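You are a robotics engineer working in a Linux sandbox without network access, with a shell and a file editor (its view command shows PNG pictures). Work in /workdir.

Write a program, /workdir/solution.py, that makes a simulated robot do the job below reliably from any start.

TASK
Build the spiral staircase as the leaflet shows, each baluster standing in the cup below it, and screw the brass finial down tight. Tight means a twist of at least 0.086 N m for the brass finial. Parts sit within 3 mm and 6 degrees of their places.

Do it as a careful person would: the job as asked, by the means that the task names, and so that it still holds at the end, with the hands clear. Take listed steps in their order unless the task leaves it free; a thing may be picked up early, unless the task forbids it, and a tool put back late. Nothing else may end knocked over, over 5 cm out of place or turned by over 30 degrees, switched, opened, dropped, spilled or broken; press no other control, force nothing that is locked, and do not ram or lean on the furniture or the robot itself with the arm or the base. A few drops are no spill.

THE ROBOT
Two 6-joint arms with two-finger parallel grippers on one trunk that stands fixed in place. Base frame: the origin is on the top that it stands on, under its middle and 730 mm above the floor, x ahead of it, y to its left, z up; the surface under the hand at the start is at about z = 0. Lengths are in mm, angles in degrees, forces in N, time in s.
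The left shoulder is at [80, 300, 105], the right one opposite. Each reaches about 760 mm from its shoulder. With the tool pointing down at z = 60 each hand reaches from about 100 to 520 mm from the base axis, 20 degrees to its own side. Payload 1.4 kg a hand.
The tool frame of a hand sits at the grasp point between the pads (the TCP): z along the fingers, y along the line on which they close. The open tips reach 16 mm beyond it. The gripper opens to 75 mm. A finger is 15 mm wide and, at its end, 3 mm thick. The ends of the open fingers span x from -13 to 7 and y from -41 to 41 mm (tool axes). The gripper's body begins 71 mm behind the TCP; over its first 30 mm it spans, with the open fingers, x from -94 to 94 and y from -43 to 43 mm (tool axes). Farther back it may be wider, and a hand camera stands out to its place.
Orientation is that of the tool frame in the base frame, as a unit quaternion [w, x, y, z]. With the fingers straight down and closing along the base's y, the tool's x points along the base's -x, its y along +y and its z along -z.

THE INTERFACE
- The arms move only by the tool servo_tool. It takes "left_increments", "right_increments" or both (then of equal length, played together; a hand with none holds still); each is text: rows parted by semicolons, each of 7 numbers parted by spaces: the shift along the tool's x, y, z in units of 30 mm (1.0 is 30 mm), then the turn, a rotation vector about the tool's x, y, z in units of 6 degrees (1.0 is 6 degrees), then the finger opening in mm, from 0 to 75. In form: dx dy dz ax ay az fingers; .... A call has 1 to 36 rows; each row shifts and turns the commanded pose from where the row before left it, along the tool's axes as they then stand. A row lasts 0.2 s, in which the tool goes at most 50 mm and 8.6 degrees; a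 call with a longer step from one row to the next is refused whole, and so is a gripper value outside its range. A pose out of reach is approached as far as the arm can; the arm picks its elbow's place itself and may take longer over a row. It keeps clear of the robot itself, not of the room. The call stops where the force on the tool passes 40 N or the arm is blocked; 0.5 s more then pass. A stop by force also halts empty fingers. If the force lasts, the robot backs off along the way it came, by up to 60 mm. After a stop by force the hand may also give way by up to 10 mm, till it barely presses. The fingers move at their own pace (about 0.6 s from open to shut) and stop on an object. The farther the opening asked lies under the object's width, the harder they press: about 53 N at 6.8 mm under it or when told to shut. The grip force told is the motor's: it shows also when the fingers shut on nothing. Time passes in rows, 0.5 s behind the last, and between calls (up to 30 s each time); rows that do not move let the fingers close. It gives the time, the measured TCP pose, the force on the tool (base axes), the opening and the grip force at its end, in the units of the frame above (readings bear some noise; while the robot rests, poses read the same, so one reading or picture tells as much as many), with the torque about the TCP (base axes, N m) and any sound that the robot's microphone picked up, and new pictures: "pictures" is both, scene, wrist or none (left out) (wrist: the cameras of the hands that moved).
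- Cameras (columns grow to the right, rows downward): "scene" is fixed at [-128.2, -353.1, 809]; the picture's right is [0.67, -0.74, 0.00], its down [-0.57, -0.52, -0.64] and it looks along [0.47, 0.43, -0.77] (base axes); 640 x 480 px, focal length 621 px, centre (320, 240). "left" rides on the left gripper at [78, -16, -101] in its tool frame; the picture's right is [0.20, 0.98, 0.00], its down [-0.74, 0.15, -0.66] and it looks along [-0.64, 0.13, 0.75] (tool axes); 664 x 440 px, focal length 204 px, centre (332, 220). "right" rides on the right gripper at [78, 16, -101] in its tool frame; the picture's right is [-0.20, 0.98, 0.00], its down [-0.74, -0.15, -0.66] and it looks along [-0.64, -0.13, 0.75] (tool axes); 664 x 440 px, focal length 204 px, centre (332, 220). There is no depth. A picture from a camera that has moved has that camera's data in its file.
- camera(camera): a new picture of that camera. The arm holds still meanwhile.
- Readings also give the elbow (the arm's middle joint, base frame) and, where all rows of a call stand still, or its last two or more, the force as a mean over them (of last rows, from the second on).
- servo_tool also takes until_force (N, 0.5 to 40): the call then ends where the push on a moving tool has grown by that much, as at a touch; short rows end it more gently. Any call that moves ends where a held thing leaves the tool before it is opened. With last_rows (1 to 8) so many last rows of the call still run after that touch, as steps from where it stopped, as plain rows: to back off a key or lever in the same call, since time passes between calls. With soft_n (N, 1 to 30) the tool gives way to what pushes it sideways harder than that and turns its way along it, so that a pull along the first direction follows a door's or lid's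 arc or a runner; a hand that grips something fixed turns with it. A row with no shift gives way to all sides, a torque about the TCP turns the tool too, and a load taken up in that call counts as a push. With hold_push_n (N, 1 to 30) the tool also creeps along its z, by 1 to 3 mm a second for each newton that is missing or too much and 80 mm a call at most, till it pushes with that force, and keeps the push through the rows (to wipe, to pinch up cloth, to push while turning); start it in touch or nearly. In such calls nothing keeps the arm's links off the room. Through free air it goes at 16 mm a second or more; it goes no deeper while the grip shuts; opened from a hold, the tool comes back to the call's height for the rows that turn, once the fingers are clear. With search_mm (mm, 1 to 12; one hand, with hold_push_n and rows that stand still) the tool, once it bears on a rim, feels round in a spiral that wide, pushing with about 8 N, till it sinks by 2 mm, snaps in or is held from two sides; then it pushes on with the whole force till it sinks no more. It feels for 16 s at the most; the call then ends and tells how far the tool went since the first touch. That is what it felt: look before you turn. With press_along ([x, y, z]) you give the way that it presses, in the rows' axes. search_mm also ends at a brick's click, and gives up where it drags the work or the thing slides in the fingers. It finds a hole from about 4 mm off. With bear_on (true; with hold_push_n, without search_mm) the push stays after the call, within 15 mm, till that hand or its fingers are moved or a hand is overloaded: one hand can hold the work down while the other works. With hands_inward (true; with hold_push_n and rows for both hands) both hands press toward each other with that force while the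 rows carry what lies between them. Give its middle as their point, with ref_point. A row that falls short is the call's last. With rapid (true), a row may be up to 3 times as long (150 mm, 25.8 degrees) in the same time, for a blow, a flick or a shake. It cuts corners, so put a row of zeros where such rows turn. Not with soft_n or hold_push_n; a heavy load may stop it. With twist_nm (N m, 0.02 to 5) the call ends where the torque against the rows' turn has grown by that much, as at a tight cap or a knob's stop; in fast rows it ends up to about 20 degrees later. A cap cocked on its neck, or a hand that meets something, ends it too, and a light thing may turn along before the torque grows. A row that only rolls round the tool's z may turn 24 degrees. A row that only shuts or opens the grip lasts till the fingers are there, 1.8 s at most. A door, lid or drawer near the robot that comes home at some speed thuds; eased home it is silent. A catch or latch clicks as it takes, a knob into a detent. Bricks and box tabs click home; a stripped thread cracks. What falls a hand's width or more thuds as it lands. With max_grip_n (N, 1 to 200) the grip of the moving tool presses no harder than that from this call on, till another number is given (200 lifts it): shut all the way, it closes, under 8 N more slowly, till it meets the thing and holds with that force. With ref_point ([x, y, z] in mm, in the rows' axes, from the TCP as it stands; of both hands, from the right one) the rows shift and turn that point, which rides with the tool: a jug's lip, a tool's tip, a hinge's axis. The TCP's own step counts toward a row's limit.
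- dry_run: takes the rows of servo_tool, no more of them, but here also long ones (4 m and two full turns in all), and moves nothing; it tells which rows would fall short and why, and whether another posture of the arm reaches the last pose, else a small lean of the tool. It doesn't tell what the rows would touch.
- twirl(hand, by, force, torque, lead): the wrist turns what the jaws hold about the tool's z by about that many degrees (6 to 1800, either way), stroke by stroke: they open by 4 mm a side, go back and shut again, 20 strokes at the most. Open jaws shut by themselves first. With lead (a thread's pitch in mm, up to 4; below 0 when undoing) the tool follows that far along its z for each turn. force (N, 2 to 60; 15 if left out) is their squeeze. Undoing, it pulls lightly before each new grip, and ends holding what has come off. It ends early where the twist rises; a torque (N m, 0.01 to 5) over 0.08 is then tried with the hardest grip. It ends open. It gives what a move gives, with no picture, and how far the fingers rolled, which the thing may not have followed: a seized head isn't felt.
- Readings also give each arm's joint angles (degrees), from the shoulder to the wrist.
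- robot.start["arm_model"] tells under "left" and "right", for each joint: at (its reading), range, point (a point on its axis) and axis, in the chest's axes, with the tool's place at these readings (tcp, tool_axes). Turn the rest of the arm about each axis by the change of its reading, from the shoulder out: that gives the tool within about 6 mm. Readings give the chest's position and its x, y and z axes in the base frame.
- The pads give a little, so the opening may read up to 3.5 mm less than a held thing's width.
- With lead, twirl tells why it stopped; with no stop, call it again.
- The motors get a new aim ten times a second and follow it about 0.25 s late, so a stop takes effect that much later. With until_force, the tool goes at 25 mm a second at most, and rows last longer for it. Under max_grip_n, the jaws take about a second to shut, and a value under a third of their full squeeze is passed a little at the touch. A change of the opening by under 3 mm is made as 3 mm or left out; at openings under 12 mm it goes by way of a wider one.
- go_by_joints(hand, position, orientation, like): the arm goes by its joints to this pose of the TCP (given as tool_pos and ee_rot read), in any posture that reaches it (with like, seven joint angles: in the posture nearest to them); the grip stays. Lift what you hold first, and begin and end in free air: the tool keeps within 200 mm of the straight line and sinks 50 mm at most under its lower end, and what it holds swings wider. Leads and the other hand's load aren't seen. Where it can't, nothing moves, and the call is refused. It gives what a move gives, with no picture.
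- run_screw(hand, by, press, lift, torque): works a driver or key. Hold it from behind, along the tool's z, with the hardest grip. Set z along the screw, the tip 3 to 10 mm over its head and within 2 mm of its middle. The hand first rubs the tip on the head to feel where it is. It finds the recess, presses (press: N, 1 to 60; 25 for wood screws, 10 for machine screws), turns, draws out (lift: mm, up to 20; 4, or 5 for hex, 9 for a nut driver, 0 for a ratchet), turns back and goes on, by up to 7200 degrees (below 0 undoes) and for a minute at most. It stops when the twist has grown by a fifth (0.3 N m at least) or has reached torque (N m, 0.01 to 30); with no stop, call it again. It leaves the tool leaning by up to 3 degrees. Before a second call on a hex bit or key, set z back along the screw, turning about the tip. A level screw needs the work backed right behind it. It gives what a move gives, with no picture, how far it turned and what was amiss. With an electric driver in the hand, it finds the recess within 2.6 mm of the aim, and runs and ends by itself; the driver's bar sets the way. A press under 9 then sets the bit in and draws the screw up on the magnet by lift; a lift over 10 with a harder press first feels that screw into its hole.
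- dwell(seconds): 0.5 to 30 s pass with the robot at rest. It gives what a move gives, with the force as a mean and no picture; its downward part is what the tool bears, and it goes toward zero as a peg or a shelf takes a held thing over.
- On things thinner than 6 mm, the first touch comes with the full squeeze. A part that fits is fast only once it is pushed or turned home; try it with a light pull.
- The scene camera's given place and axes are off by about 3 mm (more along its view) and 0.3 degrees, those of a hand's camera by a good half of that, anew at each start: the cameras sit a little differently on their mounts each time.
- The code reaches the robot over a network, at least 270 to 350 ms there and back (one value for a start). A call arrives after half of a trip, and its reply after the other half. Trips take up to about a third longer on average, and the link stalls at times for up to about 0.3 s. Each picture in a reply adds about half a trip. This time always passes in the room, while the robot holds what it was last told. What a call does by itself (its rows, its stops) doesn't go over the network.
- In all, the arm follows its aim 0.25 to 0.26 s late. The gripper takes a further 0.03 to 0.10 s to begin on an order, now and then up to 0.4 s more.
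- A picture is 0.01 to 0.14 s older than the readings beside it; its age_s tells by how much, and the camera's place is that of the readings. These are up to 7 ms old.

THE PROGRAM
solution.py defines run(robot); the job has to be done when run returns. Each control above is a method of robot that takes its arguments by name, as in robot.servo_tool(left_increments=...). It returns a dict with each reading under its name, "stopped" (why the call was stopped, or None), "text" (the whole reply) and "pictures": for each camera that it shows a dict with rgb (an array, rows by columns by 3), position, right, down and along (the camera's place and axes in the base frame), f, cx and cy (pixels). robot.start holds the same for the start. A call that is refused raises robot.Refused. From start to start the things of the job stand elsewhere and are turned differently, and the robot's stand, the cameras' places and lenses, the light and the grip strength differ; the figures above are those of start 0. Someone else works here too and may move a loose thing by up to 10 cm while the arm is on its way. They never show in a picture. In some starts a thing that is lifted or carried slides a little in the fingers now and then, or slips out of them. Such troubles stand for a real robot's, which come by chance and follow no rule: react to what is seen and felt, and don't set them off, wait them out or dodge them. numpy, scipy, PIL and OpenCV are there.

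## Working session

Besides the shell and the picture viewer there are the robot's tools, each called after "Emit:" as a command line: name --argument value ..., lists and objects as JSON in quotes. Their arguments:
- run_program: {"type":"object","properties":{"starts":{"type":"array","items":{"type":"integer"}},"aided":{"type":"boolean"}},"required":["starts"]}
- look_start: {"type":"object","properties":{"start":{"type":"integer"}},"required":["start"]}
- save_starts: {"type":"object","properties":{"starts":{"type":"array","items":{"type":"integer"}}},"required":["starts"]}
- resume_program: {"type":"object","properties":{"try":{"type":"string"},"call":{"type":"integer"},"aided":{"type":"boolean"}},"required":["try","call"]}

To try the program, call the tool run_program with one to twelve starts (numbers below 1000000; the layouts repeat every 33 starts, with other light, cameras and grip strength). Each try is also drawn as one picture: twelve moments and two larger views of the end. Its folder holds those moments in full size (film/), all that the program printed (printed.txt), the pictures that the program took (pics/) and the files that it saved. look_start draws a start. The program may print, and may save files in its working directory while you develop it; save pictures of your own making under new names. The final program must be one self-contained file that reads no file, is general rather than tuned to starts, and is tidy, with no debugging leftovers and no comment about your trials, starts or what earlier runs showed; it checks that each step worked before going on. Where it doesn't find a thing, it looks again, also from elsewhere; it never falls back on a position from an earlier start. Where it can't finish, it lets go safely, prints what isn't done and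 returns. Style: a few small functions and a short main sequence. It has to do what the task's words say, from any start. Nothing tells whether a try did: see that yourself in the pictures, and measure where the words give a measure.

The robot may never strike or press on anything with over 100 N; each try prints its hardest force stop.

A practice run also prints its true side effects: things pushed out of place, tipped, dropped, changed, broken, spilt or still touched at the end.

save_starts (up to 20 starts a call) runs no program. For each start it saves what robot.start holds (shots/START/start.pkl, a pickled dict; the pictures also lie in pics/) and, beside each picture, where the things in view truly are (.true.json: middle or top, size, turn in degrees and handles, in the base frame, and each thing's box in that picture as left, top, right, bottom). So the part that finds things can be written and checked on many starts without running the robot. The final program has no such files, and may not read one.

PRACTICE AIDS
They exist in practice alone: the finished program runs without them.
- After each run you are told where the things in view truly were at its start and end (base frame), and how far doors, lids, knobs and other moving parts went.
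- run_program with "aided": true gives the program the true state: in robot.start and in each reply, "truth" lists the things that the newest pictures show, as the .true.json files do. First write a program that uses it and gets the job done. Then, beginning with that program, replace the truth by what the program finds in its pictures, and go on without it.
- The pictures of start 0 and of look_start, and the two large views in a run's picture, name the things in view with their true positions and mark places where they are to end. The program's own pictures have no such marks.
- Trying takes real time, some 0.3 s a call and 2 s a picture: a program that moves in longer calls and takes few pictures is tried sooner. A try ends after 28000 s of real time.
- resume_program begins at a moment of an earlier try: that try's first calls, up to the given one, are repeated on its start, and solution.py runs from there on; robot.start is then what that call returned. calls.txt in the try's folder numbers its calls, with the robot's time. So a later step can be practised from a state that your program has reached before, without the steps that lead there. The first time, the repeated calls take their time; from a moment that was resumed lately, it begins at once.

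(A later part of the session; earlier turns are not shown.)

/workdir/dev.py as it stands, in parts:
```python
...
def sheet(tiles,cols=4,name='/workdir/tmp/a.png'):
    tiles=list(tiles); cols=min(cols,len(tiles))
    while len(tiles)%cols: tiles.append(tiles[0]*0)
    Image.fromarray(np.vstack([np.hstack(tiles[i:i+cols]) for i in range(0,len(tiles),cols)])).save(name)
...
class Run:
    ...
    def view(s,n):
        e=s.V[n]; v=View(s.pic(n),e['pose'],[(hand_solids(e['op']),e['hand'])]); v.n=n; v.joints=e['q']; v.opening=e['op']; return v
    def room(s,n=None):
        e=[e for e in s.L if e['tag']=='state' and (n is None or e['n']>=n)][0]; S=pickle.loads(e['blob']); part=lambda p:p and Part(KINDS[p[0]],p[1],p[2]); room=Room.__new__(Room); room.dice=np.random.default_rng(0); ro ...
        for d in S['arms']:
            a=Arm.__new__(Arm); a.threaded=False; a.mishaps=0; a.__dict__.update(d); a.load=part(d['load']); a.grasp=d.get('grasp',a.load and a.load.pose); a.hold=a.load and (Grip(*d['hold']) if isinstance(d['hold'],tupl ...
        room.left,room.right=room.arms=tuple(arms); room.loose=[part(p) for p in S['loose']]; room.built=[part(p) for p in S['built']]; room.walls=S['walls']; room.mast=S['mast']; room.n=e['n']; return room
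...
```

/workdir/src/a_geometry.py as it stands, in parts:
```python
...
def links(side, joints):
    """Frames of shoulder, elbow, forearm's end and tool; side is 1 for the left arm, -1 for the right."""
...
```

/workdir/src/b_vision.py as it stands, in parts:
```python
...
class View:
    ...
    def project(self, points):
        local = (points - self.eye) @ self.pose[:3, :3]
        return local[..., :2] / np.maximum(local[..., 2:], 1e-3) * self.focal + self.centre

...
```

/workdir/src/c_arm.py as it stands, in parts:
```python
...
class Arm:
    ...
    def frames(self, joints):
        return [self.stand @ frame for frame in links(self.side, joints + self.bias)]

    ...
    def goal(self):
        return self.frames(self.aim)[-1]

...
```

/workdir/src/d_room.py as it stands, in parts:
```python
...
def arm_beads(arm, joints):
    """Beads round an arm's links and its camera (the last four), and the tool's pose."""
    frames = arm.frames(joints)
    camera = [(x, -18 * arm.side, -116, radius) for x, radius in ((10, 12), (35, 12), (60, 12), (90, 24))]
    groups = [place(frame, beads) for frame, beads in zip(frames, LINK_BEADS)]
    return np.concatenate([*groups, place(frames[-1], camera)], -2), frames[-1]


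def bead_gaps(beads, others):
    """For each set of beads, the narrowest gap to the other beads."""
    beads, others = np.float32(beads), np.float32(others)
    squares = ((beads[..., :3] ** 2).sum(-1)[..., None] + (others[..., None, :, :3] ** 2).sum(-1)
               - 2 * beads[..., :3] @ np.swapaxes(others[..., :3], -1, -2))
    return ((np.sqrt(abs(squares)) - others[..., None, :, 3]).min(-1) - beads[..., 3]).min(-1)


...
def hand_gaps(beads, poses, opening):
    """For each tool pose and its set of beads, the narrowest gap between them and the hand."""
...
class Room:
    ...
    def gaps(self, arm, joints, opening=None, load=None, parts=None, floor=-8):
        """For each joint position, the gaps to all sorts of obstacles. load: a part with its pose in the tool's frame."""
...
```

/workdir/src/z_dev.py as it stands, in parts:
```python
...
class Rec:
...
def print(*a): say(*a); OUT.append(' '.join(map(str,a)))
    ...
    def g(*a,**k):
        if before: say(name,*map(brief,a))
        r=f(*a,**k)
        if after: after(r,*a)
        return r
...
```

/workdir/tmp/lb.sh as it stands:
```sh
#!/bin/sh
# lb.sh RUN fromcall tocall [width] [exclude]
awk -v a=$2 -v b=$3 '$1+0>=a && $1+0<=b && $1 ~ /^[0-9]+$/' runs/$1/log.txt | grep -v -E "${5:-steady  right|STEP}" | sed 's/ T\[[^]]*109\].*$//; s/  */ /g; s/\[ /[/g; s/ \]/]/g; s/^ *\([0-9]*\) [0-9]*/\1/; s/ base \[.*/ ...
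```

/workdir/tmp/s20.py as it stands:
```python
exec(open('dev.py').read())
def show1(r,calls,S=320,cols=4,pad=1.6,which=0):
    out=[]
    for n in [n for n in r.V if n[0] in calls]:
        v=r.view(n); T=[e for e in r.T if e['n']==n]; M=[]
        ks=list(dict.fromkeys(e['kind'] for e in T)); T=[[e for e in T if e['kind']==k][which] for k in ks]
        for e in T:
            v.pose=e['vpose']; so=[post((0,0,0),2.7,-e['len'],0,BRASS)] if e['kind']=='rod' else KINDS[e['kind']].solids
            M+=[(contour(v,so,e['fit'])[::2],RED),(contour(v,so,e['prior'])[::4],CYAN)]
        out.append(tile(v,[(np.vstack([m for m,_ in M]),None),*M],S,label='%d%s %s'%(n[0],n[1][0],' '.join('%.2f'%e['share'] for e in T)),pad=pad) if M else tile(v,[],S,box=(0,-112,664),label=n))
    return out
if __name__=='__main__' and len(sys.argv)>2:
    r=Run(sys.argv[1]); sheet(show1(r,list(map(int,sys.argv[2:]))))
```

View /workdir/tmp/a.png

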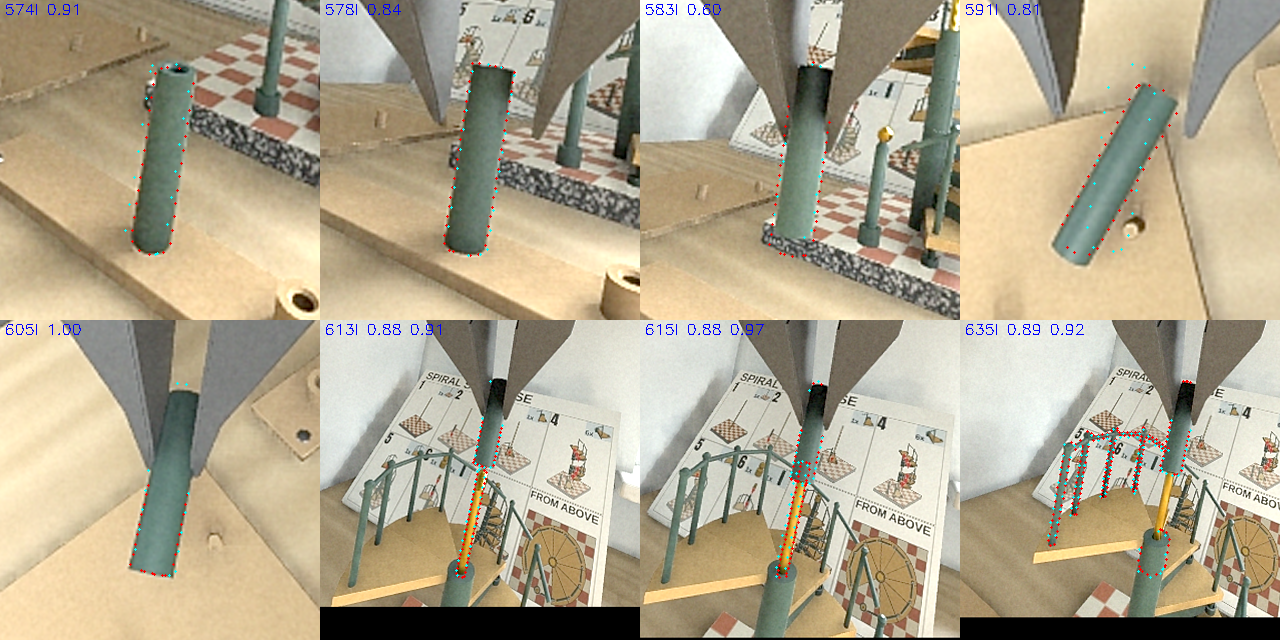

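```bash
cd /workdir; export OMP_NUM_THREADS=1; sh tmp/lb.sh 037_start8 120 400 170 "steady|STEP" | head -75; python tmp/s20.py 037_start8 $(grep -E "sight|took|Trouble" runs/037_start8/log.txt | awk '{print $1}' | head -12)
```

```text
125 found; missing ['tread']
138 walls [458 524 524 200 208 350 -30]
138 left [-1 0 -0 2 -1 -1] [18 0 -8] [0 -1 -0]
138 right [0 0 -0 -0 -0 -1] [5 -0 -7] [-0 -0 0]
138
138 landing [374 350 33] y67 T[369 348 34] y67 t15
138 tread [369 -30 40] y-90 T[362 -32 42] y-90 t0
138 tread [138 39 33] y-43 T[134 39 35] y-44 t17
138 tread [276 -129 40] y-90 T[270 -129 42] y-90 t0
138 tread [134 195 32] y58 T[129 194 35] y58 t17
138 tread [396 -149 40] y-3 T[388 -152 42] y-4 t0
138 tread [457 -31 38] y-177 T[448 -34 40] y-177 t17
138 sleeve [247 122 33] y7 T[242 120 33] y-90 t0
138 newel [248 71 38] y1 T[242 70 39] y-90 t0
138 finial [266 314 15] y-102 T[266 313 14] y67 t98
138 take left newel@[248 71 4] 0/40 False
142 refit True newel [248 70 38] y0 T[242 70 39] y-90 t0 lag[-0 -0 -1] Lt0.12 Rt0.17 Lt0.20 Ln0.84
144 refit True newel [248 71 38] y1 T[242 70 39] y-90 t0 lag[0 1 -2] Ln0.98
146 refit True newel [255 70 38] y-0 T[242 70 39] y-90 t0 lag[-1 -0 -0] Ln0.93
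152 took hand[-1 0 -2][0 1 0] w6 Ln0.92
152 thread 70.0
155 touch_down 70.0
156 sight [-2 -1 20] a69 hand[-1 0 -2][0 0 0] w6 lag[0 0 -1] Ln0.96 Lb1.00
160 sight [-16 -2 -2] a69 hand[-2 0 -2][0 1 0] w6 lag[-0 0 5] Ln0.98 Lb1.00
164 sight [0 -0 22] a70 hand[-6 0 0][0 1 0] w6 lag[0 -0 0] Ln0.87 Lb1.00
166 sight [0 0 15] a70 hand[-6 0 0][-0 2 0] w6 lag[0 -0 0] Ln0.88 Lb1.00
168 Trouble: the newel post is not where it should be.
171 thread 70.0
176 touch_down 70.0
177 sight [-0 -1 20] a69 hand[-7 0 -0][-0 1 0] w6 lag[-1 0 -1] Ln0.18 Lb1.00 Ln0.90 Lb1.00
180 sight [-16 -2 -0] a69 hand[-6 0 0][0 1 0] w6 lag[0 0 4] Ln0.91 Lb1.00
183 sight [-0 1 21] a70 hand[-7 0 0][0 -0 0] w6 lag[1 -0 0] Ln0.77 Lb1.00
185 sight [-0 -0 13] a69 hand[-8 -0 -1][0 -0 0] w6 lag[0 -0 0] Ln0.67 Lb1.00
187 Trouble: the newel post has turned in the fingers.
190 set_aside left
190 put_down left [279 -27 2]
198 refit True newel [257 -35 25] y-165 T[245 -42 9] y115 t90 lag[-0 -0 -2] Ln0.41 Ln0.50 Ln0.29 Ln0.82
198 take left newel@[286 -26 9] 0/40 False
203 refit True newel [257 -37 25] y-159 T[245 -42 9] y115 t90 lag[0 1 1] Ln0.90
205 refit True newel [259 -35 25] y-160 T[245 -42 9] y115 t90 lag[-0 0 -0] Ln0.95
207 refit True newel [260 -35 25] y-160 T[245 -42 9] y115 t90 lag[-1 0 -0] Ln0.88
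213 took hand[11 1 0][2 -1 0] w6 Ln0.87
213 thread 70.0
218 touch_down 70.0
219 sight [0 -1 21] a69 hand[11 1 1][3 -1 0] w6 lag[-0 -0 -0] Ln1.00 Lb1.00
224 sight [-14 7 -7] a69 hand[11 2 1][3 -1 0] w6 lag[1 -1 4] Ln0.83 Lb1.00
227 sight [1 0 22] a70 hand[-3 0 8][4 -0 0] w6 lag[0 -0 0] Ln0.92 Lb1.00
229 sight [0 -0 15] a69 hand[-3 0 8][4 -0 0] w6 lag[0 -0 0] Ln0.97 Lb1.00
231 sight [-0 0 5] a70 hand[-7 0 8][4 0 0] w6 lag[2 -0 6] Ln1.00 Lb1.00
234 sight [-0 0 18] a70 hand[-3 0 9][5 -0 0] w6 lag[-0 -0 -0] Ln0.92 Lb1.00
236 sight [0 0 14] a69 hand[-3 0 8][4 -0 0] w6 lag[-0 -0 0] Ln0.91 Lb1.00
238 sight [0 1 15] a69 hand[-3 0 9][5 -0 0] w6 lag[-0 -0 -0] Ln0.95 Lb1.00
240 sight [-0 0 5] a69 hand[-7 0 8][5 0 -0] w6 lag[1 -0 6] Ln1.00 Lb1.00
242 sight [0 1 18] a69 hand[-3 0 8][5 -0 0] w6 lag[-0 -0 1] Ln0.86 Lb1.00
244 sight [-1 -2 15] a70 hand[-3 -0 8][5 -0 0] w6 lag[-0 0 0] Ln0.94 Lb1.00
246 sight [-0 0 6] a70 hand[-3 0 8][4 0 0] w6 lag[1 0 6] Ln1.00 Lb1.00
248 sight [-1 -2 19] a69 hand[-3 0 8][6 -0 0] w6 lag[-0 0 0] Ln0.87 Lb1.00
251 sight [1 3 14] a69 hand[-3 1 9][6 -0 0] w6 lag[0 -0 -0] Ln0.92 Lb1.00
253 sight [2 6 3] a70 hand[-3 0 8][4 -1 0] w6 lag[2 -1 4] Ln1.00 Lb1.00
255 sight [1 3 16] a69 hand[-4 1 7][6 -0 0] w6 lag[0 -1 -0] Ln0.85 Lb1.00
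258 sight [-0 -3 16] a69 hand[-3 1 8][6 -0 0] w6 lag[0 -0 0] Ln0.89 Lb1.00
260 Trouble: the newel post is not where it should be.
263 thread 70.0
267 touch_down 70.0
268 sight [0 0 22] a70 hand[-3 1 9][6 -0 0] w6 lag[0 -0 -0] Ln0.00 Lb1.00 Ln0.93 Lb1.00
272 sight [-15 -0 -3] a70 hand[-3 1 9][6 -0 0] w6 lag[1 -1 4] Ln0.79 Lb1.00
275 sight [1 -0 22] a69 hand[-10 0 14][7 -0 0] w6 lag[0 -0 0] Ln0.75 Lb1.00
277 sight [-0 -0 14] a70 hand[-10 0 13][7 -0 0] w6 lag[-0 -0 -0] Ln0.76 Lb1.00
279 Trouble: the newel post is not where it should be.
282 set_aside left
282 put_down left [107 -184 2]
289 !! servo_tool None {'left hand out of reach, approached as far as the arm can': 'row 1 (row 1: joint 6 at its end (1 is at the shoulder); short by 0 mm and 5 degrees
289 Trouble: the left arm was stopped: out of reach.
291 take left newel@[108 -193 15] 0/40 False
296 refit False newel [128 -170 28] y-7 T[141 -195 4] y-54 t90 lag[0 0 -2] Ln0.00 Ln0.00 Lb1.00 Ln0.00
```

View /workdir/tmp/a.png

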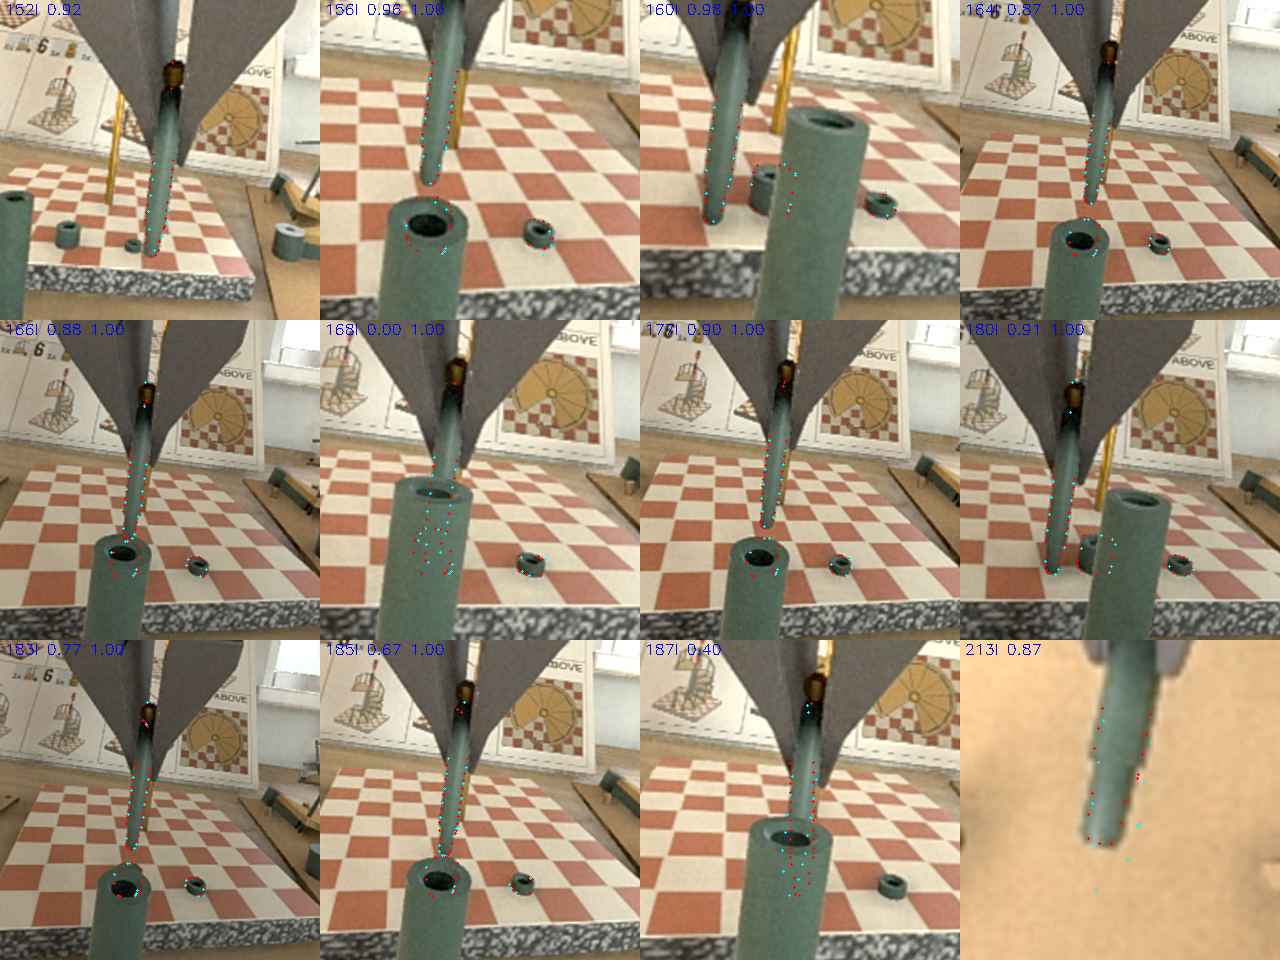

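```bash
cd /workdir; export OMP_NUM_THREADS=1; sh tmp/lb.sh 037_start11 415 452 260 "steady"; echo; sh tmp/lb.sh 037_start16 280 440 170 "steady|STEP" | head -60; grep -h "out of reach, app" runs/037_start*/log.txt | cut -c1-230
```

```text
415 took hand[0 -0 -0][0 0 0] w3 Lt0.77
415 STEP 6 tread cpu 81 mem 181
415 lower [401 126 82] ..
432 lags -7 -17 -23 -23 -23 -18 -12 -10 -5 -5 -2 -1 -0 1 2 3 way [[6.0, 131], [7.0, 0]]
432 set_home 0.0
433 sight [0 0 3] a0 hand[0 0 -1][-1 -0 -1] w3 lag[0 1 -1] Lt0.84 Lt0.88
437 accept True [-0 -0 1] [0 2 -0] tread [432 121 118] y-26 T[430 120 118] y-26 t2 Lt0.87 Lt0.86
437 STEP 7 tread cpu 84 mem 181
439 restage left tread@[177 167 4] 78/-10 [124 -12 2]
439 take left tread@[177 167 4] 78/-10
444 refit True tread [146 177 37] y130 T[143 173 35] y131 t17 lag[0 0 -0] Lt0.87
446 refit True tread [145 176 37] y130 T[143 173 35] y131 t17 lag[-0 -0 -1] Lt0.95
447 !! servo_tool None {'left hand out of reach, approached as far as the arm can': "row 4 (row 4: the arm would meet the robot's body; short by 3 mm and 1 degrees)"}
447 Trouble: the left arm was stopped: out of reach.
449 STEP 7 tread cpu 94 mem 181
449 Trouble: the left arm finds no free way.
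451 STEP 7 tread cpu 97 mem 181
451 Trouble: the left arm finds no free way.

282 sight [1 -1 163] a54 hand[-0 -8 0][6 2 9] w3 lag[-0 -0 2] Lt0.72 Lr0.58
285 sight [0 1 158] a55 hand[-0 -8 0][6 1 9] w3 lag[0 0 -0] Lt0.78 Lr0.66
290 sight [-1 1 138] a53 hand[-0 -7 0][4 1 8] w3 lag[0 0 -2] Lt0.68 Lr0.85
290 lower [393 112 65] ..
295 Trouble: the left arm cannot reach a pose.
298 sight [-0 -0 70] a40 hand[-0 -7 0][4 1 9] w3 lag[-0 0 -4] Lt0.73 Lt0.92
298 lower [392 112 65] ..
298 Trouble: the left arm cannot reach a pose.
301 sight [-0 -0 70] a40 hand[-0 -7 0][4 1 9] w3 lag[0 0 -3] Lt0.73 Lt0.91
301 lower [392 112 65] ..
301 Trouble: the left arm cannot reach a pose.
304 sight [-0 -0 71] a40 hand[-0 -7 0][4 1 9] w3 lag[0 0 -3] Lt0.76 Lt0.91
304 lower [392 112 65] ..
304 Trouble: the left arm cannot reach a pose.
308 refit False tread [423 106 172] y-25 T[423 109 101] y-24 t2 lag[18 -4 2] Lt0.26
309 search tread [437 89 175]
329 found; missing []
329 found; missing []
329 take left tread@[396 112 64] b-65/50 True
333 refit True tread [423 106 101] y-24 T[423 109 101] y-24 t2 lag[0 0 0] Lt0.89 Lt0.95 Lt0.94 Lt0.75
335 refit True tread [423 106 102] y-24 T[423 109 101] y-24 t2 lag[-0 -0 -6] Lt0.79
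339 refit True tread [424 107 102] y-24 T[423 109 101] y-24 t2 lag[0 0 -1] Lt0.80
343 took hand[-0 -5 0][-0 0 4] w3 Lt0.70
343 lower [392 112 65] ..
351 lags -5 5 5 5 -5 9 10 0 1 6 way [[3.0, 46], [7.0, 25]]
351 set_home 25.0
352 sight [0 0 11] a26 hand[0 -8 0][0 0 6] w3 lag[0 1 6] Lt0.79 Lt0.89
356 accept False [-0 0 0] [-1 2 33] tread [425 101 102] y-32 T[425 104 101] y-31 t3 Lt0.73 Lt0.96
356 take left tread@[396 112 67] e-12/20 True
360 refit False tread [425 101 102] y-32 T[425 105 101] y-31 t3 lag[-0 1 -3] Lt0.41
360 Trouble: the tread is not where it was.
362 search tread [438 82 104]
381 found; missing []
381 found; missing []
381 take left tread@[397 111 66] h-15/62 True
385 refit True tread [427 101 99] y-30 T[425 105 101] y-31 t3 lag[-0 0 -1] Lt0.89 Lt0.91 Lt0.91 Lt0.83
387 refit True tread [428 102 102] y-31 T[425 105 101] y-31 t3 lag[-0 -0 -1] Lt0.84
389 refit True tread [435 95 103] y-31 T[425 105 101] y-31 t3 lag[-0 0 -2] Lt0.83
393 took hand[-0 -0 -0][-0 0 -0] w15 Lt0.52 Lt0.72 Lt0.55 Lt0.48
393 lower [396 111 65] ..
396 lags -0 -1 way [[7.0, 18], [7.0, 0]]
396 set_home 0.0
397 Trouble: the tread has turned in the fingers.
400 sight [-0 0 2] a-17 hand[-7 -4 -1][1 -0 1] w15 lag[-0 0 -2] Lt0.56 Lt0.67 Lt0.85 Lt0.79
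400 lower [392 118 65] [[2 -15]
403 lags -2 -3 way [[3.0, -15], [7.0, 0]]
403 set_home 0.0
404 sight [-0 0 4] a-2 hand[-10 -5 -1][2 -0 1] w15 lag[-0 -0 -2] Lt0.82 Lt0.83
406 sight [0 -0 4] a-0 hand[-11 -6 -2][3 -0 2] w15 lag[-0 0 -1] Lt0.75 Lt0.82
410 accept True [-0 0 0] [-0 3 -0] tread [412 93 100] y-63 T[410 97 101] y-64 t2 Lt0.73 Lt0.86
410 take left tread@[180 -156 -1] -102/40 False
411 Trouble: the left arm finds no free way.
413 take left tread@[180 -156 -1] -102/35 False
414 Trouble: the left arm finds no free way.
416 take left tread@[180 -156 -1] -102/40 False
417 Trouble: the left arm finds no free way.
419 take left tread@[180 -156 -1] -102/35 False
420 Trouble: the left arm finds no free way.
422 take left tread@[180 -156 -1] -102/40 False
426 refit True tread [209 -142 39] y-5 T[209 -138 37] y-5 t16 lag[-0 1 0] Lt0.96
 447  1209   !! servo_tool None {'left hand out of reach, approached as far as the arm can': "row 4 (row 4: the arm would meet the robot's body; short by 3.0 mm and 1.0 degrees)"}
 868  2387   !! servo_tool None {'left hand out of reach, approached as far as the arm can': "row 6 (row 6: the arm would meet the robot's body; short by 5.0 mm and 1.0 degrees)"}
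 505  1411   !! servo_tool None {'left hand out of reach, approached as far as the arm can': "row 15 (row 15: the arm would meet the robot's body; short by 15.0 mm and 3.0 degrees)"}
 510  1420   !! servo_tool None {'left hand out of reach, approached as far as the arm can': "row 3 (row 3: the arm would meet the robot's body; short by 4.0 mm and 1.0 degrees)"}
 515  1428   !! servo_tool None {'left hand out of reach, approached as far as the arm can': "row 1 (row 1: the arm would meet the robot's body; short by 6.0 mm and 4.0 degrees)"}
 520  1437   !! servo_tool None {'left hand out of reach, approached as far as the arm can': "row 3 (row 3: the arm would meet the robot's body; short by 3.0 mm and 1.0 degrees)"}
 525  1446   !! servo_tool None {'left hand out of reach, approached as far as the arm can': "row 1 (row 1: the arm would meet the robot's body; short by 6.0 mm and 4.0 degrees)"}
 530  1454   !! servo_tool None {'left hand out of reach, approached as far as the arm can': "row 3 (row 3: the arm would meet the robot's body; short by 3.0 mm and 1.0 degrees)"}
 289   860   !! servo_tool None {'left hand out of reach, approached as far as the arm can': 'row 1 (row 1: joint 6 at its end (1 is at the shoulder); short by 0.0 mm and 5.0 degrees
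```

```bash
cd /workdir; export OMP_NUM_THREADS=1; cat tmp/s12.py | cut -c1-260; cat src/a_geometry.py | sed -n 75,142p; sh tmp/lb.sh 037_start6 495 512 200; sh tmp/lb.sh 037_start13 858 872 200;  sh tmp/lb.sh 037_start17 765 790 200
```

```text
exec(open('dev.py').read())
src=open('tmp/plan.py').read(); exec(src[src.index('def gname(g)'):src.index("if __name__")])
def why(room,part,top=5):
    k=part.kind; others=without(room.parts,part); print(k.name,part.middle().round(),'up',part.pose[2,:3],'yaw %.0f'%bearing(part.pose[:3,0]))
    for arm in room.arms:
        T=part.pose@np.array([g.pose for g in k.grips]); P=np.array([backed(T,d) for d in (0,18,36)]+[shift(z=45)@T]); sl=(2*slack(arm.solve(P))-4).min(0)
        ok=[i for i in np.argsort(-sl) if sl[i]>-4 and fits_round(k,k.grips[i])]; W=room.walls; res=[]
        for i in ok:
            g=k.grips[i]; q=arm.solve(P[:,i]); room.walls=[]; c0=room.clearance(arm,q,opening=g.opening,parts=[]).min(); c1=room.clearance(arm,q[:3],opening=g.opening,parts=others).min(); cw=[]
            for w in W: room.walls=[w]; cw.append(room.clearance(arm,q,opening=g.opening,parts=[]).min())
            room.walls=W; res.append((min(c0,c1,*cw,sl[i]),'%s j%.0f f%.0f p%.0f w%d:%.0f'%(gname(g),sl[i],c0,c1,np.argmin(cw),min(cw))))
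        print('  ',arm.name,len(ok),[r[1] for r in sorted(res)[::-1][:top]])


def quaternion_of(pose):
    spin = rotation(pose)
    half = np.radians(norm(spin)) / 2
    return [float(v) for v in (np.cos(half), *unit(spin) * np.sin(half))]


# ---------------------------------------------------------------- kinematics

DOWN = np.diag([-1.0, 1, -1, 1])
LOWEST = np.array([-148, -88, 20, -88, 2, -118.0])
HIGHEST = np.array([173, 118, 175, 88, 178, 118.0])
WRIST_TO_TCP = np.array([44, 0, 166.3])


def tool(position, heading, lean):
    """Tool pose whose fingers lean from straight down toward the heading, the camera trailing."""
    return shift(*position) @ turn(z=heading) @ turn(y=-lean) @ DOWN


def joint_turns(axis, angles):
    a, b = (axis + 1) % 3, (axis + 2) % 3
    poses = np.zeros(np.shape(angles) + (4, 4)) + np.eye(4)
    cos, sin = np.cos(np.radians(angles)), np.sin(np.radians(angles))
    poses[..., a, a], poses[..., a, b], poses[..., b, a], poses[..., b, b] = cos, -sin, sin, cos
    return poses


def links(side, joints):
    """Frames of shoulder, elbow, forearm's end and tool; side is 1 for the left arm, -1 for the right."""
    q = np.moveaxis(np.asarray(joints, float), -1, 0)
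    shoulder = shift(60, 300 * side, 105) @ joint_turns(2, -side * q[0]) @ shift(x=20)
    elbow = shoulder @ joint_turns(1, q[1]) @ shift(z=264)
    forearm = elbow @ joint_turns(1, q[2] - 90) @ shift(245, 0, 60)
    wrist = forearm @ joint_turns(1, q[3] - 90) @ shift(z=-74) @ joint_turns(0, side * (q[4] - 90))
    return shoulder, elbow, forearm, wrist @ joint_turns(2, side * q[5]) @ DOWN @ shift(*WRIST_TO_TCP)


def forward(side, joints):
    return links(side, joints)[-1]


def inverse(side, poses):
    """Joint angles for tool poses; beyond their limits where a pose is out of reach."""
    poses = np.asarray(poses)
    wrist = poses[..., :3, 3] - poses[..., :3, :3] @ WRIST_TO_TCP - [60, 300 * side, 105]
    azimuth = np.degrees(np.arctan2(wrist[..., 1], wrist[..., 0]))
    local = joint_turns(2, -azimuth) @ poses @ DOWN
    pitch = np.arctan2(local[..., 0, 2], local[..., 2, 2])
    swing = np.arcsin(np.clip(-local[..., 1, 2], -1, 1))
    roll = np.arctan2(local[..., 1, 0], local[..., 1, 1])
    x = np.hypot(wrist[..., 0], wrist[..., 1]) - 20 + 74 * np.sin(pitch)
    z = wrist[..., 2] + 74 * np.cos(pitch)
    forearm = np.hypot(245, 60)
    cos = (x * x + z * z - 264 ** 2 - forearm ** 2) / (2 * 264 * forearm)
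    bend = np.arccos(np.clip(cos, -1, 1)) - np.arccosh(np.maximum(cos, 1))
    q2 = np.degrees(np.arctan2(x, z) - np.arctan2(forearm * np.sin(bend), 264 + forearm * cos))
    q3 = np.degrees(bend + np.arctan2(60, 245))
    return np.stack([-side * azimuth, q2, q3, np.degrees(pitch) + 180 - q2 - q3,
                     90 + side * np.degrees(swing), side * np.degrees(roll)], -1)


def slack(joints):
    """Degrees left to the nearest joint limit."""
    return np.minimum(joints - LOWEST, HIGHEST - joints).min(-1)


499 refit True tread [158 18 35] y80 T[137 21 35] y79 t17 lag[0 -1 -4] Rt0.94
502 take left tread@[169 -15 3] -102/40 False
505 !! servo_tool None {'left hand out of reach, approached as far as the arm can': "row 15 (row 15: the arm would meet the robot's body; short by 15 mm and 3 degrees)"}
505 Trouble: the left arm was stopped: out of reach.
505 steady left
507 take left tread@[169 -15 3] -102/35 False
510 !! servo_tool None {'left hand out of reach, approached as far as the arm can': "row 3 (row 3: the arm would meet the robot's body; short by 4 mm and 1 degrees)"}
510 Trouble: the left arm was stopped: out of reach.
510 steady left
512 take left tread@[169 -15 3] -102/40 False
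858 sight [-0 -0 4] a-85 hand[1 0 1][0 -1 0] w11 lag[-1 1 -0] Ls0.93 Ll0.94
862 accept True [-0 -0 0] [-0 0 -85] sleeve [385 105 179] y-12 T[380 104 179] y-125 t1 Ls0.92 Ll0.85
862 take left finial@[160 111 5] 0/45 False
867 refit True finial [142 113 7] y-177 T[136 111 9] y104 t93 lag[0 1 -2] Lf0.79 Lf0.50
868 !! servo_tool None {'left hand out of reach, approached as far as the arm can': "row 6 (row 6: the arm would meet the robot's body; short by 5 mm and 1 degrees)"}
868 Trouble: the left arm was stopped: out of reach.
868 steady left
870 take left finial@[160 113 5] b0/75 False
766 sight [-1 -0 18] a250 hand[2 0 0][0 0 -0] w16 lag[-0 -1 0] Lf0.79 Ls0.89
771 sight [-0 -2 6] a249 hand[2 1 0][1 -0 0] w16 lag[0 -1 2] Lf0.63 Ls0.92
774 accept True [-0 0 3] [-4 -3 -110] finial [361 164 228] y-4 T[365 165 229] y-166 t0 Lf0.90 Ls0.94
774 tighten 
777 !! servo_tool stopped in row 8 (left hand): the arm was blocked (forearm on something outside); the comm {'the left forearm leant on something, up to 16 N': ''}
777 Trouble: the left arm was stopped: stopped in row 8 (left hand): the arm was blocked (forearm on something outside); the commanded pose is now the measured one.
777 steady left
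779 tighten 
782 !! servo_tool stopped in row 6 (left hand): the arm was blocked; the commanded pose is now the measured {'the left forearm leant on something, up to 30 N': ''}
782 Trouble: the left arm was stopped: stopped in row 6 (left hand): the arm was blocked; the commanded pose is now the measured one.
782 steady left
784 tighten 
786 !! go_by_joints None {'the left forearm leant on something, up to 5 N': ''}
```

```bash
cd /workdir; export OMP_NUM_THREADS=1; grep -h -E "leant|struck|heard|touched" runs/03[67]_start*/log.txt | cut -c1-200 | head -20; grep -n walls runs/037_start17/log.txt | cut -c1-200; sed -n 775,790p runs/037_start17/calls.txt | cut -c1-200; cat > tmp/s21.py <<'EOF'
exec(open('tmp/s12.py').read())
def state(run,n,side='left'):
    r=Run(run); room=r.room(n); a=getattr(room,side); g=room.gaps(a,a.aim,load=a.load,floor=20)[0]; print(run,room.n,'q',a.aim.round(),'tool',a.goal()[:3,3].round(),'gaps things,self,floor,floor2,walls',g.round()); 
    b,p=arm_beads(a,a.aim); print('   elbow',a.frames(a.aim)[1][:3,3].round(),'wrist',a.frames(a.aim)[2][:3,3].round(),'mast',bead_gaps(b[None,2:],room.mast).round(),hand_gaps(room.mast,p[None],30).round()); return r,room,a
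if __name__=='__main__':
  for run,n in [('037_start17',774),('037_start17',779),('037_start17',784),('037_start11',449),('037_start13',870),('037_start6',507),('037_start6',512),('037_start6',517),('037_start6',522),('037_start16',410)]: r,room,a=state(run,n)
EOF
python tmp/s21.py | cut -c1-250
```

```text
 734  2026   !! servo_tool None {'heard': 'thud, thud'}
 777  2096   !! servo_tool stopped in row 8 (left hand): the arm was blocked (forearm on something outside); the comm {'the left forearm leant on something, up to 16 N': ''}
 782  2103   !! servo_tool stopped in row 6 (left hand): the arm was blocked; the commanded pose is now the measured  {'the left forearm leant on something, up to 30 N': ''}
 786  2108   !! go_by_joints None {'the left forearm leant on something, up to 5 N': ''}
 695  1954   !! servo_tool None {'heard': 'thud'}
4:  81   198 walls [502.  498.5 498.5 148.  156.  298.   32. ] base [362.5 164.1  14. ] -89
775 2092.9 s servo_tool
776 2094.1 s go_by_joints
777 2096.3 s servo_tool
778 2097.6 s dwell
779 2098.9 s dwell
780 2099.9 s servo_tool
781 2101.0 s go_by_joints
782 2102.8 s servo_tool
783 2104.1 s dwell
784 2105.5 s dwell
785 2106.5 s servo_tool
786 2107.5 s go_by_joints
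787 2113.8 s servo_tool
788 2117.4 s servo_tool
789 2117.7 s camera
790 2125.4 s servo_tool
037_start17 774 q [ 49. -45. 148. -14. 136.   2.] tool [329. 166. 247.] gaps things,self,floor,floor2,walls [ 10.  40. 112.  91.  20. 205. 328. 273. 281. 423.]
   elbow [-48. 424. 290.] wrist [115. 232. 291.] mast [106.] [40.]
037_start17 779 q [ 24. -59. 129.  32. 100.   1.] tool [276. 232. 280.] gaps things,self,floor,floor2,walls [ 40.  40. 173.  79.  59. 263. 395. 348. 348. 490.]
   elbow [-128.  385.  238.] wrist [ 63. 296. 377.] mast [113.] [40.]
037_start17 784 q [ 20. -59. 123.  50.  88.  -0.] tool [233. 233. 260.] gaps things,self,floor,floor2,walls [ 40.  40. 182.  79.  73. 299. 396. 350. 349. 491.]
   elbow [-134.  371.  236.] wrist [ 46. 303. 399.] mast [107.] [40.]
037_start11 449 q [102. -14. 140.  72. 108. -47.] tool [127. 202.  63.] gaps things,self,floor,floor2,walls [  7.   8.  26. 101.  50. 399. 425. 255. 321. 405.]
   elbow [ 71. 346. 360.] wrist [ 23. 119. 262.] mast [25.] [40.]
037_start13 870 q [112.  -4. 140.  55. 127. -66.] tool [131. 113.  49.] gaps things,self,floor,floor2,walls [ 10.  40.  12.  64.  93. 391. 391. 241. 296. 391.]
   elbow [ 68. 303. 367.] wrist [ -8. 105. 230.] mast [10.] [23.]
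037_start6 507 q [106. -17. 122.  65. 143.  82.] tool [142.  70. 135.] gaps things,self,floor,floor2,walls [ 20.  40.  90.  98.  44. 405. 405. 225. 259. 365.]
   elbow [105. 352. 351.] wrist [ 43. 107. 345.] mast [20.] [33.]
037_start6 512 q [106. -16. 122.  64. 141.  81.] tool [138.  67. 132.] gaps things,self,floor,floor2,walls [ 19.  40.  90.  98.  45. 408. 408. 222. 264. 362.]
   elbow [105. 351. 351.] wrist [ 43. 107. 344.] mast [19.] [28.]
037_start6 517 q [106. -16. 122.  64. 141.  81.] tool [138.  66. 133.] gaps things,self,floor,floor2,walls [ 19.  40.  90.  98.  45. 409. 409. 222. 264. 361.]
   elbow [105. 351. 351.] wrist [ 43. 107. 344.] mast [19.] [27.]
037_start6 522 q [106. -16. 122.  64. 141.  81.] tool [138.  66. 132.] gaps things,self,floor,floor2,walls [ 18.  40.  90.  98.  46. 409. 409. 222. 264. 361.]
   elbow [105. 350. 351.] wrist [ 42. 106. 344.] mast [18.] [27.]
037_start16 410 q [ 20. -18. 144.  -8.  69. -12.] tool [381. 130. 108.] gaps things,self,floor,floor2,walls [  6.  40.  37.  45.  74. 131. 359. 304. 312. 454.]
   elbow [  7. 318. 352.] wrist [229. 241. 259.] mast [219.] [40.]
```

```bash
cd /workdir; cat src/e_find.py
```

```text
# ---------------------------------------------------------------- finding things in pictures

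def presence(views, points, layer, doubt=0.2):
    """How well the views agree that there is something of a colour at each point."""
    total = 0
    for view in views:
        weight = np.minimum(1.5 * view.focal / norm(points - view.eye, axis=-1, keepdims=True), 1.2) ** 2
        total = total + weight * view.marks_at(points)
    return total[..., layer] / (total[..., FREE] + doubt)


def woodiness(views, xs, ys):
    """How much like bare wood a rectangle of the table top looks, as rows of equal x."""
    return presence(views, np.stack(np.meshgrid(xs, ys, [0.0], indexing="ij"), -1)[:, :, 0], WOOD, 0.01)


def steepest(places, profile):
    """Where a profile falls most."""
    return places[6 + np.argmax(np.convolve(profile, np.repeat([-1, 1], 6), "valid"))]


def find_walls(views, base=None):
    """The wall at the left and, round the base, the two leaflets and the other kit, as convex bodies."""
    ys = np.arange(330.0, 1000, 4)
    across = woodiness(views, np.arange(120.0, 420, 10), ys).mean(0)
    wall = ys[np.argmax(np.cumsum(across - np.percentile(across, 90) + 0.2))] - 8
    walls = [[(0, -1, 0, wall)]]
    if base is not None:
        x, y = base[:2, 3]
        xs = np.arange(x + 60, x + 290, 3)
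        foot = min(steepest(xs, woodiness(views, xs, y + np.arange(side, side + 100, 5)).mean(1)) for side in (-80, 60)) - 5
        ys = wall - np.arange(390, 590, 3)
        end = steepest(ys, -woodiness(views, foot + np.arange(15, 40, 4), ys).mean(0))
        ys = wall - np.arange(590, 730, 4)
        kit = steepest(ys, woodiness(views, foot - np.arange(150, 290, 8), ys).mean(0))
        face = (-1, 0, 0.22, foot)
        walls += [[face, (0, -1, 0, end - 5), (0, 0, 1, -275)], [face, (0, 1, 0, 55 - kit)],
                  *([(0, 1, 0, aside - kit), (-1, 0, 0, foot - front), (0, 0, 1, -height)]
                    for aside, front, height in ((0, 310, 20), (8, 125, 88), (150, 310, 155)))]
    return walls


def see_base(view, built, least=20):
    """The base's pose in a view: of those that its tiles allow, the one that the green things on it fit; or None."""
    poses, corners = base_guesses(view)
    if corners < least:
        return None
    greens = np.vstack([polar(REACH, SOCKET, 6), polar(REACH, FIRST_CUP, 2),
                        *(place(inv(built[0].pose) @ part.pose, part.kind.skeleton[:, :3]) for part in built[1:10])])
    scores = presence([view], place(np.array(poses), greens), GREEN, 0.01).mean(1)
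    return track_base(view, poses[scores.argmax()])[0] if np.ptp(np.sort(scores)[-2:]) > 0.2 else None


def flat(base):
    return shift(*base[:2, 3], DECK) @ turn(z=bearing(base[:3, 0]))


def levelled(base):
    """The base's pose, set flat on the table unless it clearly is not."""
    return flat(base) if base[2, 2] > np.cos(np.radians(1.2)) else base


def spots(views, middle, extent, kind, height):
    """The places at some height over the table where a part's colour shows most."""
    steps = np.arange(-extent, extent, 3.0)
    grid = np.stack(np.meshgrid(middle[0] + steps, middle[1] + steps, [height]), -1)[:, :, 0]
    found = blur(presence(views, grid, kind.colour), 1)
    peaks = (found == cv2.dilate(found, np.ones((9, 9)))) & (found > 0.15)
    return grid[peaks][np.argsort(-found[peaks])]


def taken(room, points):
    """Which points lie in a part that is known already."""
    gaps = bead_gaps(np.pad(points.reshape(-1, 1, 3), ((0, 0), (0, 0), (0, 1))), np.vstack([part.beads() for part in room.parts]))
    return gaps.reshape(points.shape[:-1]) < 3


def match(room, views, kind, origin, rests):
    """The pose near an origin in which a part's skeleton lies best on its colour, and how well."""
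    poses = np.array([shift(*origin) @ joint_turns(2, np.arange(0, 360, 8)) @ rest for rest in rests]).reshape(-1, 4, 4)
    dice = np.random.default_rng(0)
    for size in (1, 1, 0.7, 0.5, 0.3, 0):
        points = place(poses, kind.skeleton[:, :3])
        scores = (presence(views, points, kind.colour) * ~taken(room, points)).mean(1)
        best = poses[np.argsort(-scores)[:4]]
        poses = np.array([*best, *(shift(*dice.normal(0, [2, 2, 1.5]) * size) @ pose
                                   @ about(kind.skeleton[0, :3], turn(*dice.normal(0, 3.5 * size, 3) * [1, 1, not kind.round]))
                                   for pose in best for _ in range(40 * (size > 0)))])
    return best[0], scores.max()


def either_way(kind, pose):
    """The pose and, for a finial that lies on the table, its reverse: from afar they look alike."""
    return [pose, pose @ about((0, 0, kind.height / 2), turn(x=180))][:1 + (kind is FINIAL and abs(pose[2, 2]) < 0.7)]


def verify(views, kind, pose, others=()):
    """Refines a pose by the outline in the nearest views; also tells what share of the outline they show."""
    middle = place(pose, kind.skeleton[:, :3])
    clear = [view.marks_at(middle)[:, FREE].mean() ** 3 / norm(view.eye - middle[0]) for view in views]
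    fits = [(view, *trace(view, kind.at_rest, pose, [3] * 6, 6, others)) for view in np.take(views, np.argsort(clear)[:-6:-1])]
    fits = [fit for fit in sorted(fits, key=lambda fit: -fit[2])[:3] if fit[2] > 0.2]
    if len(fits) < 2:
        return pose, 0.0
    pose = fuse([(view, 0, edges) for view, _, _, edges in fits], [pose], [[4, 4, 4, 5, 5, 5]])[0]
    return pose, np.mean([fit[2] for fit in fits])


def find_parts(room, views, middle, extent, fallen=False):
    """Adds to the room those of the missing parts that the views show. fallen: they may lie on any side."""
    for kind in (LANDING, TREAD, SLEEVE, NEWEL, FINIAL):
        standing = kind in (SLEEVE, NEWEL) and not fallen
        rests = kind.rests if fallen else kind.rests[:1] if standing else kind.rests[1:] if kind is FINIAL else kind.rests[:2]
        places = spots(views, middle, extent, kind, 35 if standing else 10) if room.missing(kind) else np.empty((0, 3))
        outside = np.min([plane_gaps(np.pad(places, ((0, 0), (0, 1)))[:, None], wall) for wall in room.walls], 0) > 0
        places = places[outside & ~taken(room, places)][:8 if kind.round else 26]
        guesses = [match(room, views, kind, [*spot[:2], 2], rests) for spot in places]
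        fits = [(*verify(views, kind, pose), score) for guess, score in guesses if score > (0.65 if kind is FINIAL else 0.3)
                for pose in either_way(kind, guess)]
        for pose, share, score in sorted(fits, key=lambda fit: -fit[1] - fit[2] / 2):
            grounded = -6 < place(pose, kind.corners)[:, 2].min() < 11 + DECK * room.over_base(Part(kind, pose))
            if room.missing(kind) and share > kind.share and grounded and taken(room, place(pose, kind.skeleton[:, :3])).mean() < 0.4:
                room.loose.append(Part(kind, pose))
```

```bash
cd /workdir; ls runs/037_start17/film | head -20; python - <<'EOF'
from PIL import Image
import glob
im=Image.open('/workdir/runs/037_start17/film.png'); print(im.size); w,h=im.size; im.resize((1300,int(h*1300/w))).save('/workdir/tmp/a.png')
EOF
```

```text
00_0s.png
01_44s.png
02_140s.png
03_244s.png
04_392s.png
05_610s.png
06_939s.png
07_1164s.png
08_1445s.png
09_1782s.png
10_2444s.png
11_2797s.png
(1280, 1000)
```

View /workdir/tmp/a.png

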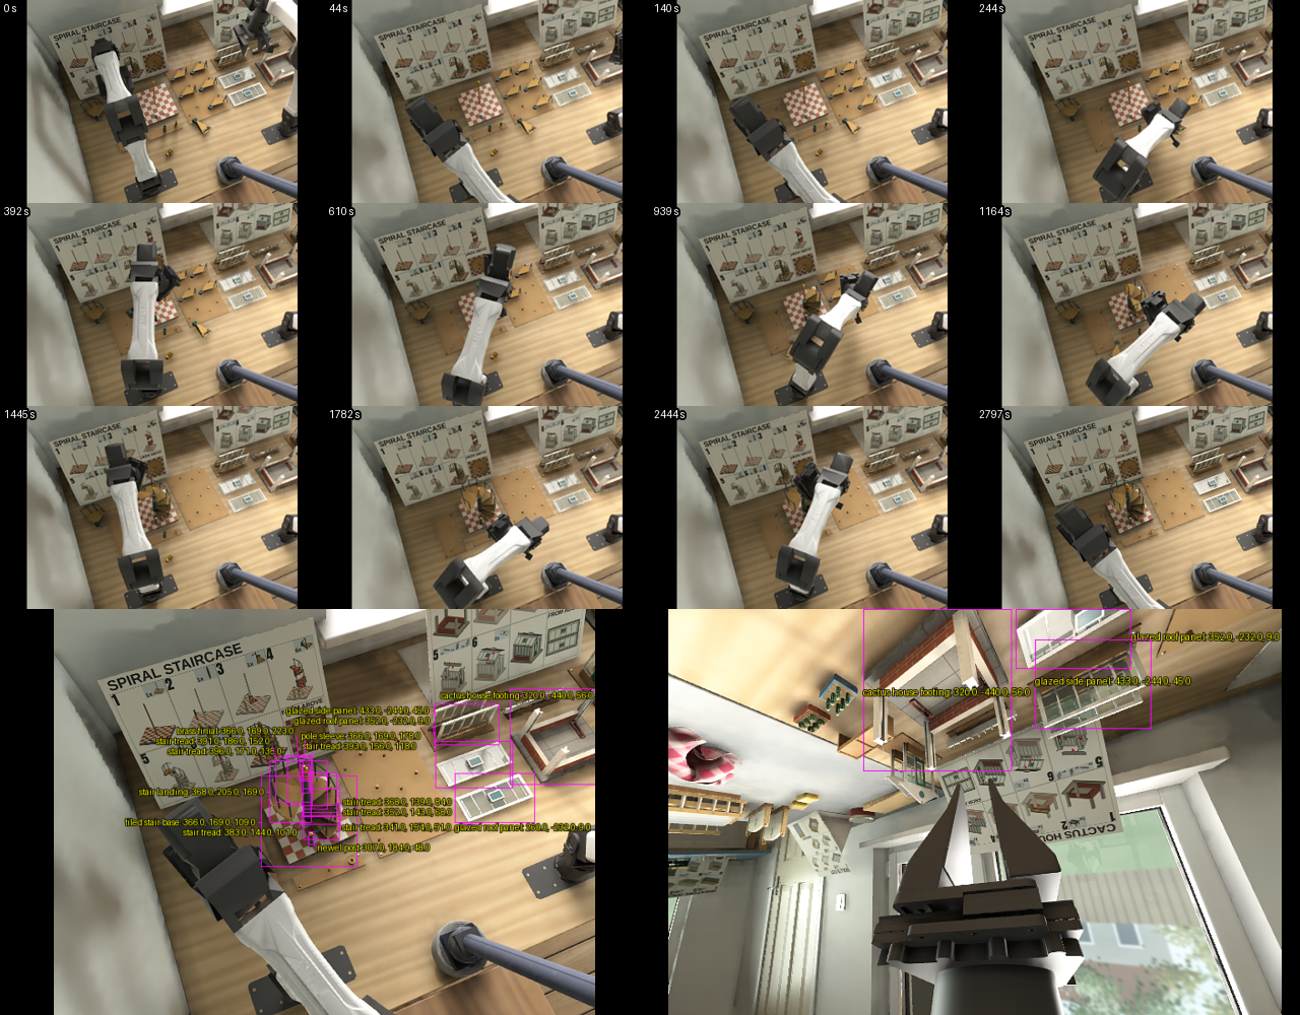

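```bash
cd /workdir; export OMP_NUM_THREADS=1; python - <<'EOF'
exec(open('tmp/s20.py').read())
out=[]
for run in ['037_start17','037_start21','037_start5','037_start8']:
    r=Run(run); best=[]
    for n,e in r.V.items():
        p=inv(e['pose'])@np.array([-190,420,240,1.]); 
        if p[2]>0: best.append((max(abs(p[0]/p[2])/1.6,abs(p[1]/p[2])/1.05),n))
    best.sort(); print(run,best[:3])
    for s,n in best[:1]:
        v=r.view(n); im=v.rgb.copy(); 
        for P in ([-128,385,238],[-190,385,238],[-128,445,238]): cv2.circle(im,tuple(int(x) for x in v.project(np.array([P],float))[0]),4,(255,0,0),-1)
        out.append(im[::-1,::-1])
    E=np.array([links(1,e['q'])[1][:3,3] for e in r.L if e['tag']=='rest' and e['arm']=='left']); print('elbow min x',E[np.argsort(E[:,0])[:3]].round().tolist())
sheet(out,2)
EOF
```

```text
037_start17 [(np.float64(0.7928863441338242), (72, 'right')), (np.float64(1.0641092574904665), (69, 'right')), (np.float64(1.3757409644122724), (27, 'right'))]
elbow min x [[-59.0, 257.0, 325.0], [-57.0, 256.0, 326.0], [-57.0, 258.0, 326.0]]
037_start21 [(np.float64(0.1683576120395685), (540, 'right')), (np.float64(0.5450676050288876), (752, 'right')), (np.float64(0.6801579175153065), (754, 'right'))]
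elbow min x [[-86.0, 337.0, 306.0], [-84.0, 332.0, 309.0], [-83.0, 211.0, 290.0]]
037_start5 [(np.float64(0.9280265599529011), (420, 'left')), (np.float64(1.0226056412027473), (422, 'left')), (np.float64(1.0823446804329264), (424, 'left'))]
elbow min x [[-95.0, 264.0, 299.0], [-86.0, 321.0, 309.0], [-84.0, 319.0, 311.0]]
037_start8 [(np.float64(0.8096841907835431), (66, 'right')), (np.float64(0.9757096146170328), (60, 'right')), (np.float64(1.1092026723017419), (63, 'right'))]
elbow min x [[-63.0, 252.0, 321.0], [-63.0, 252.0, 321.0], [-63.0, 252.0, 321.0]]
```

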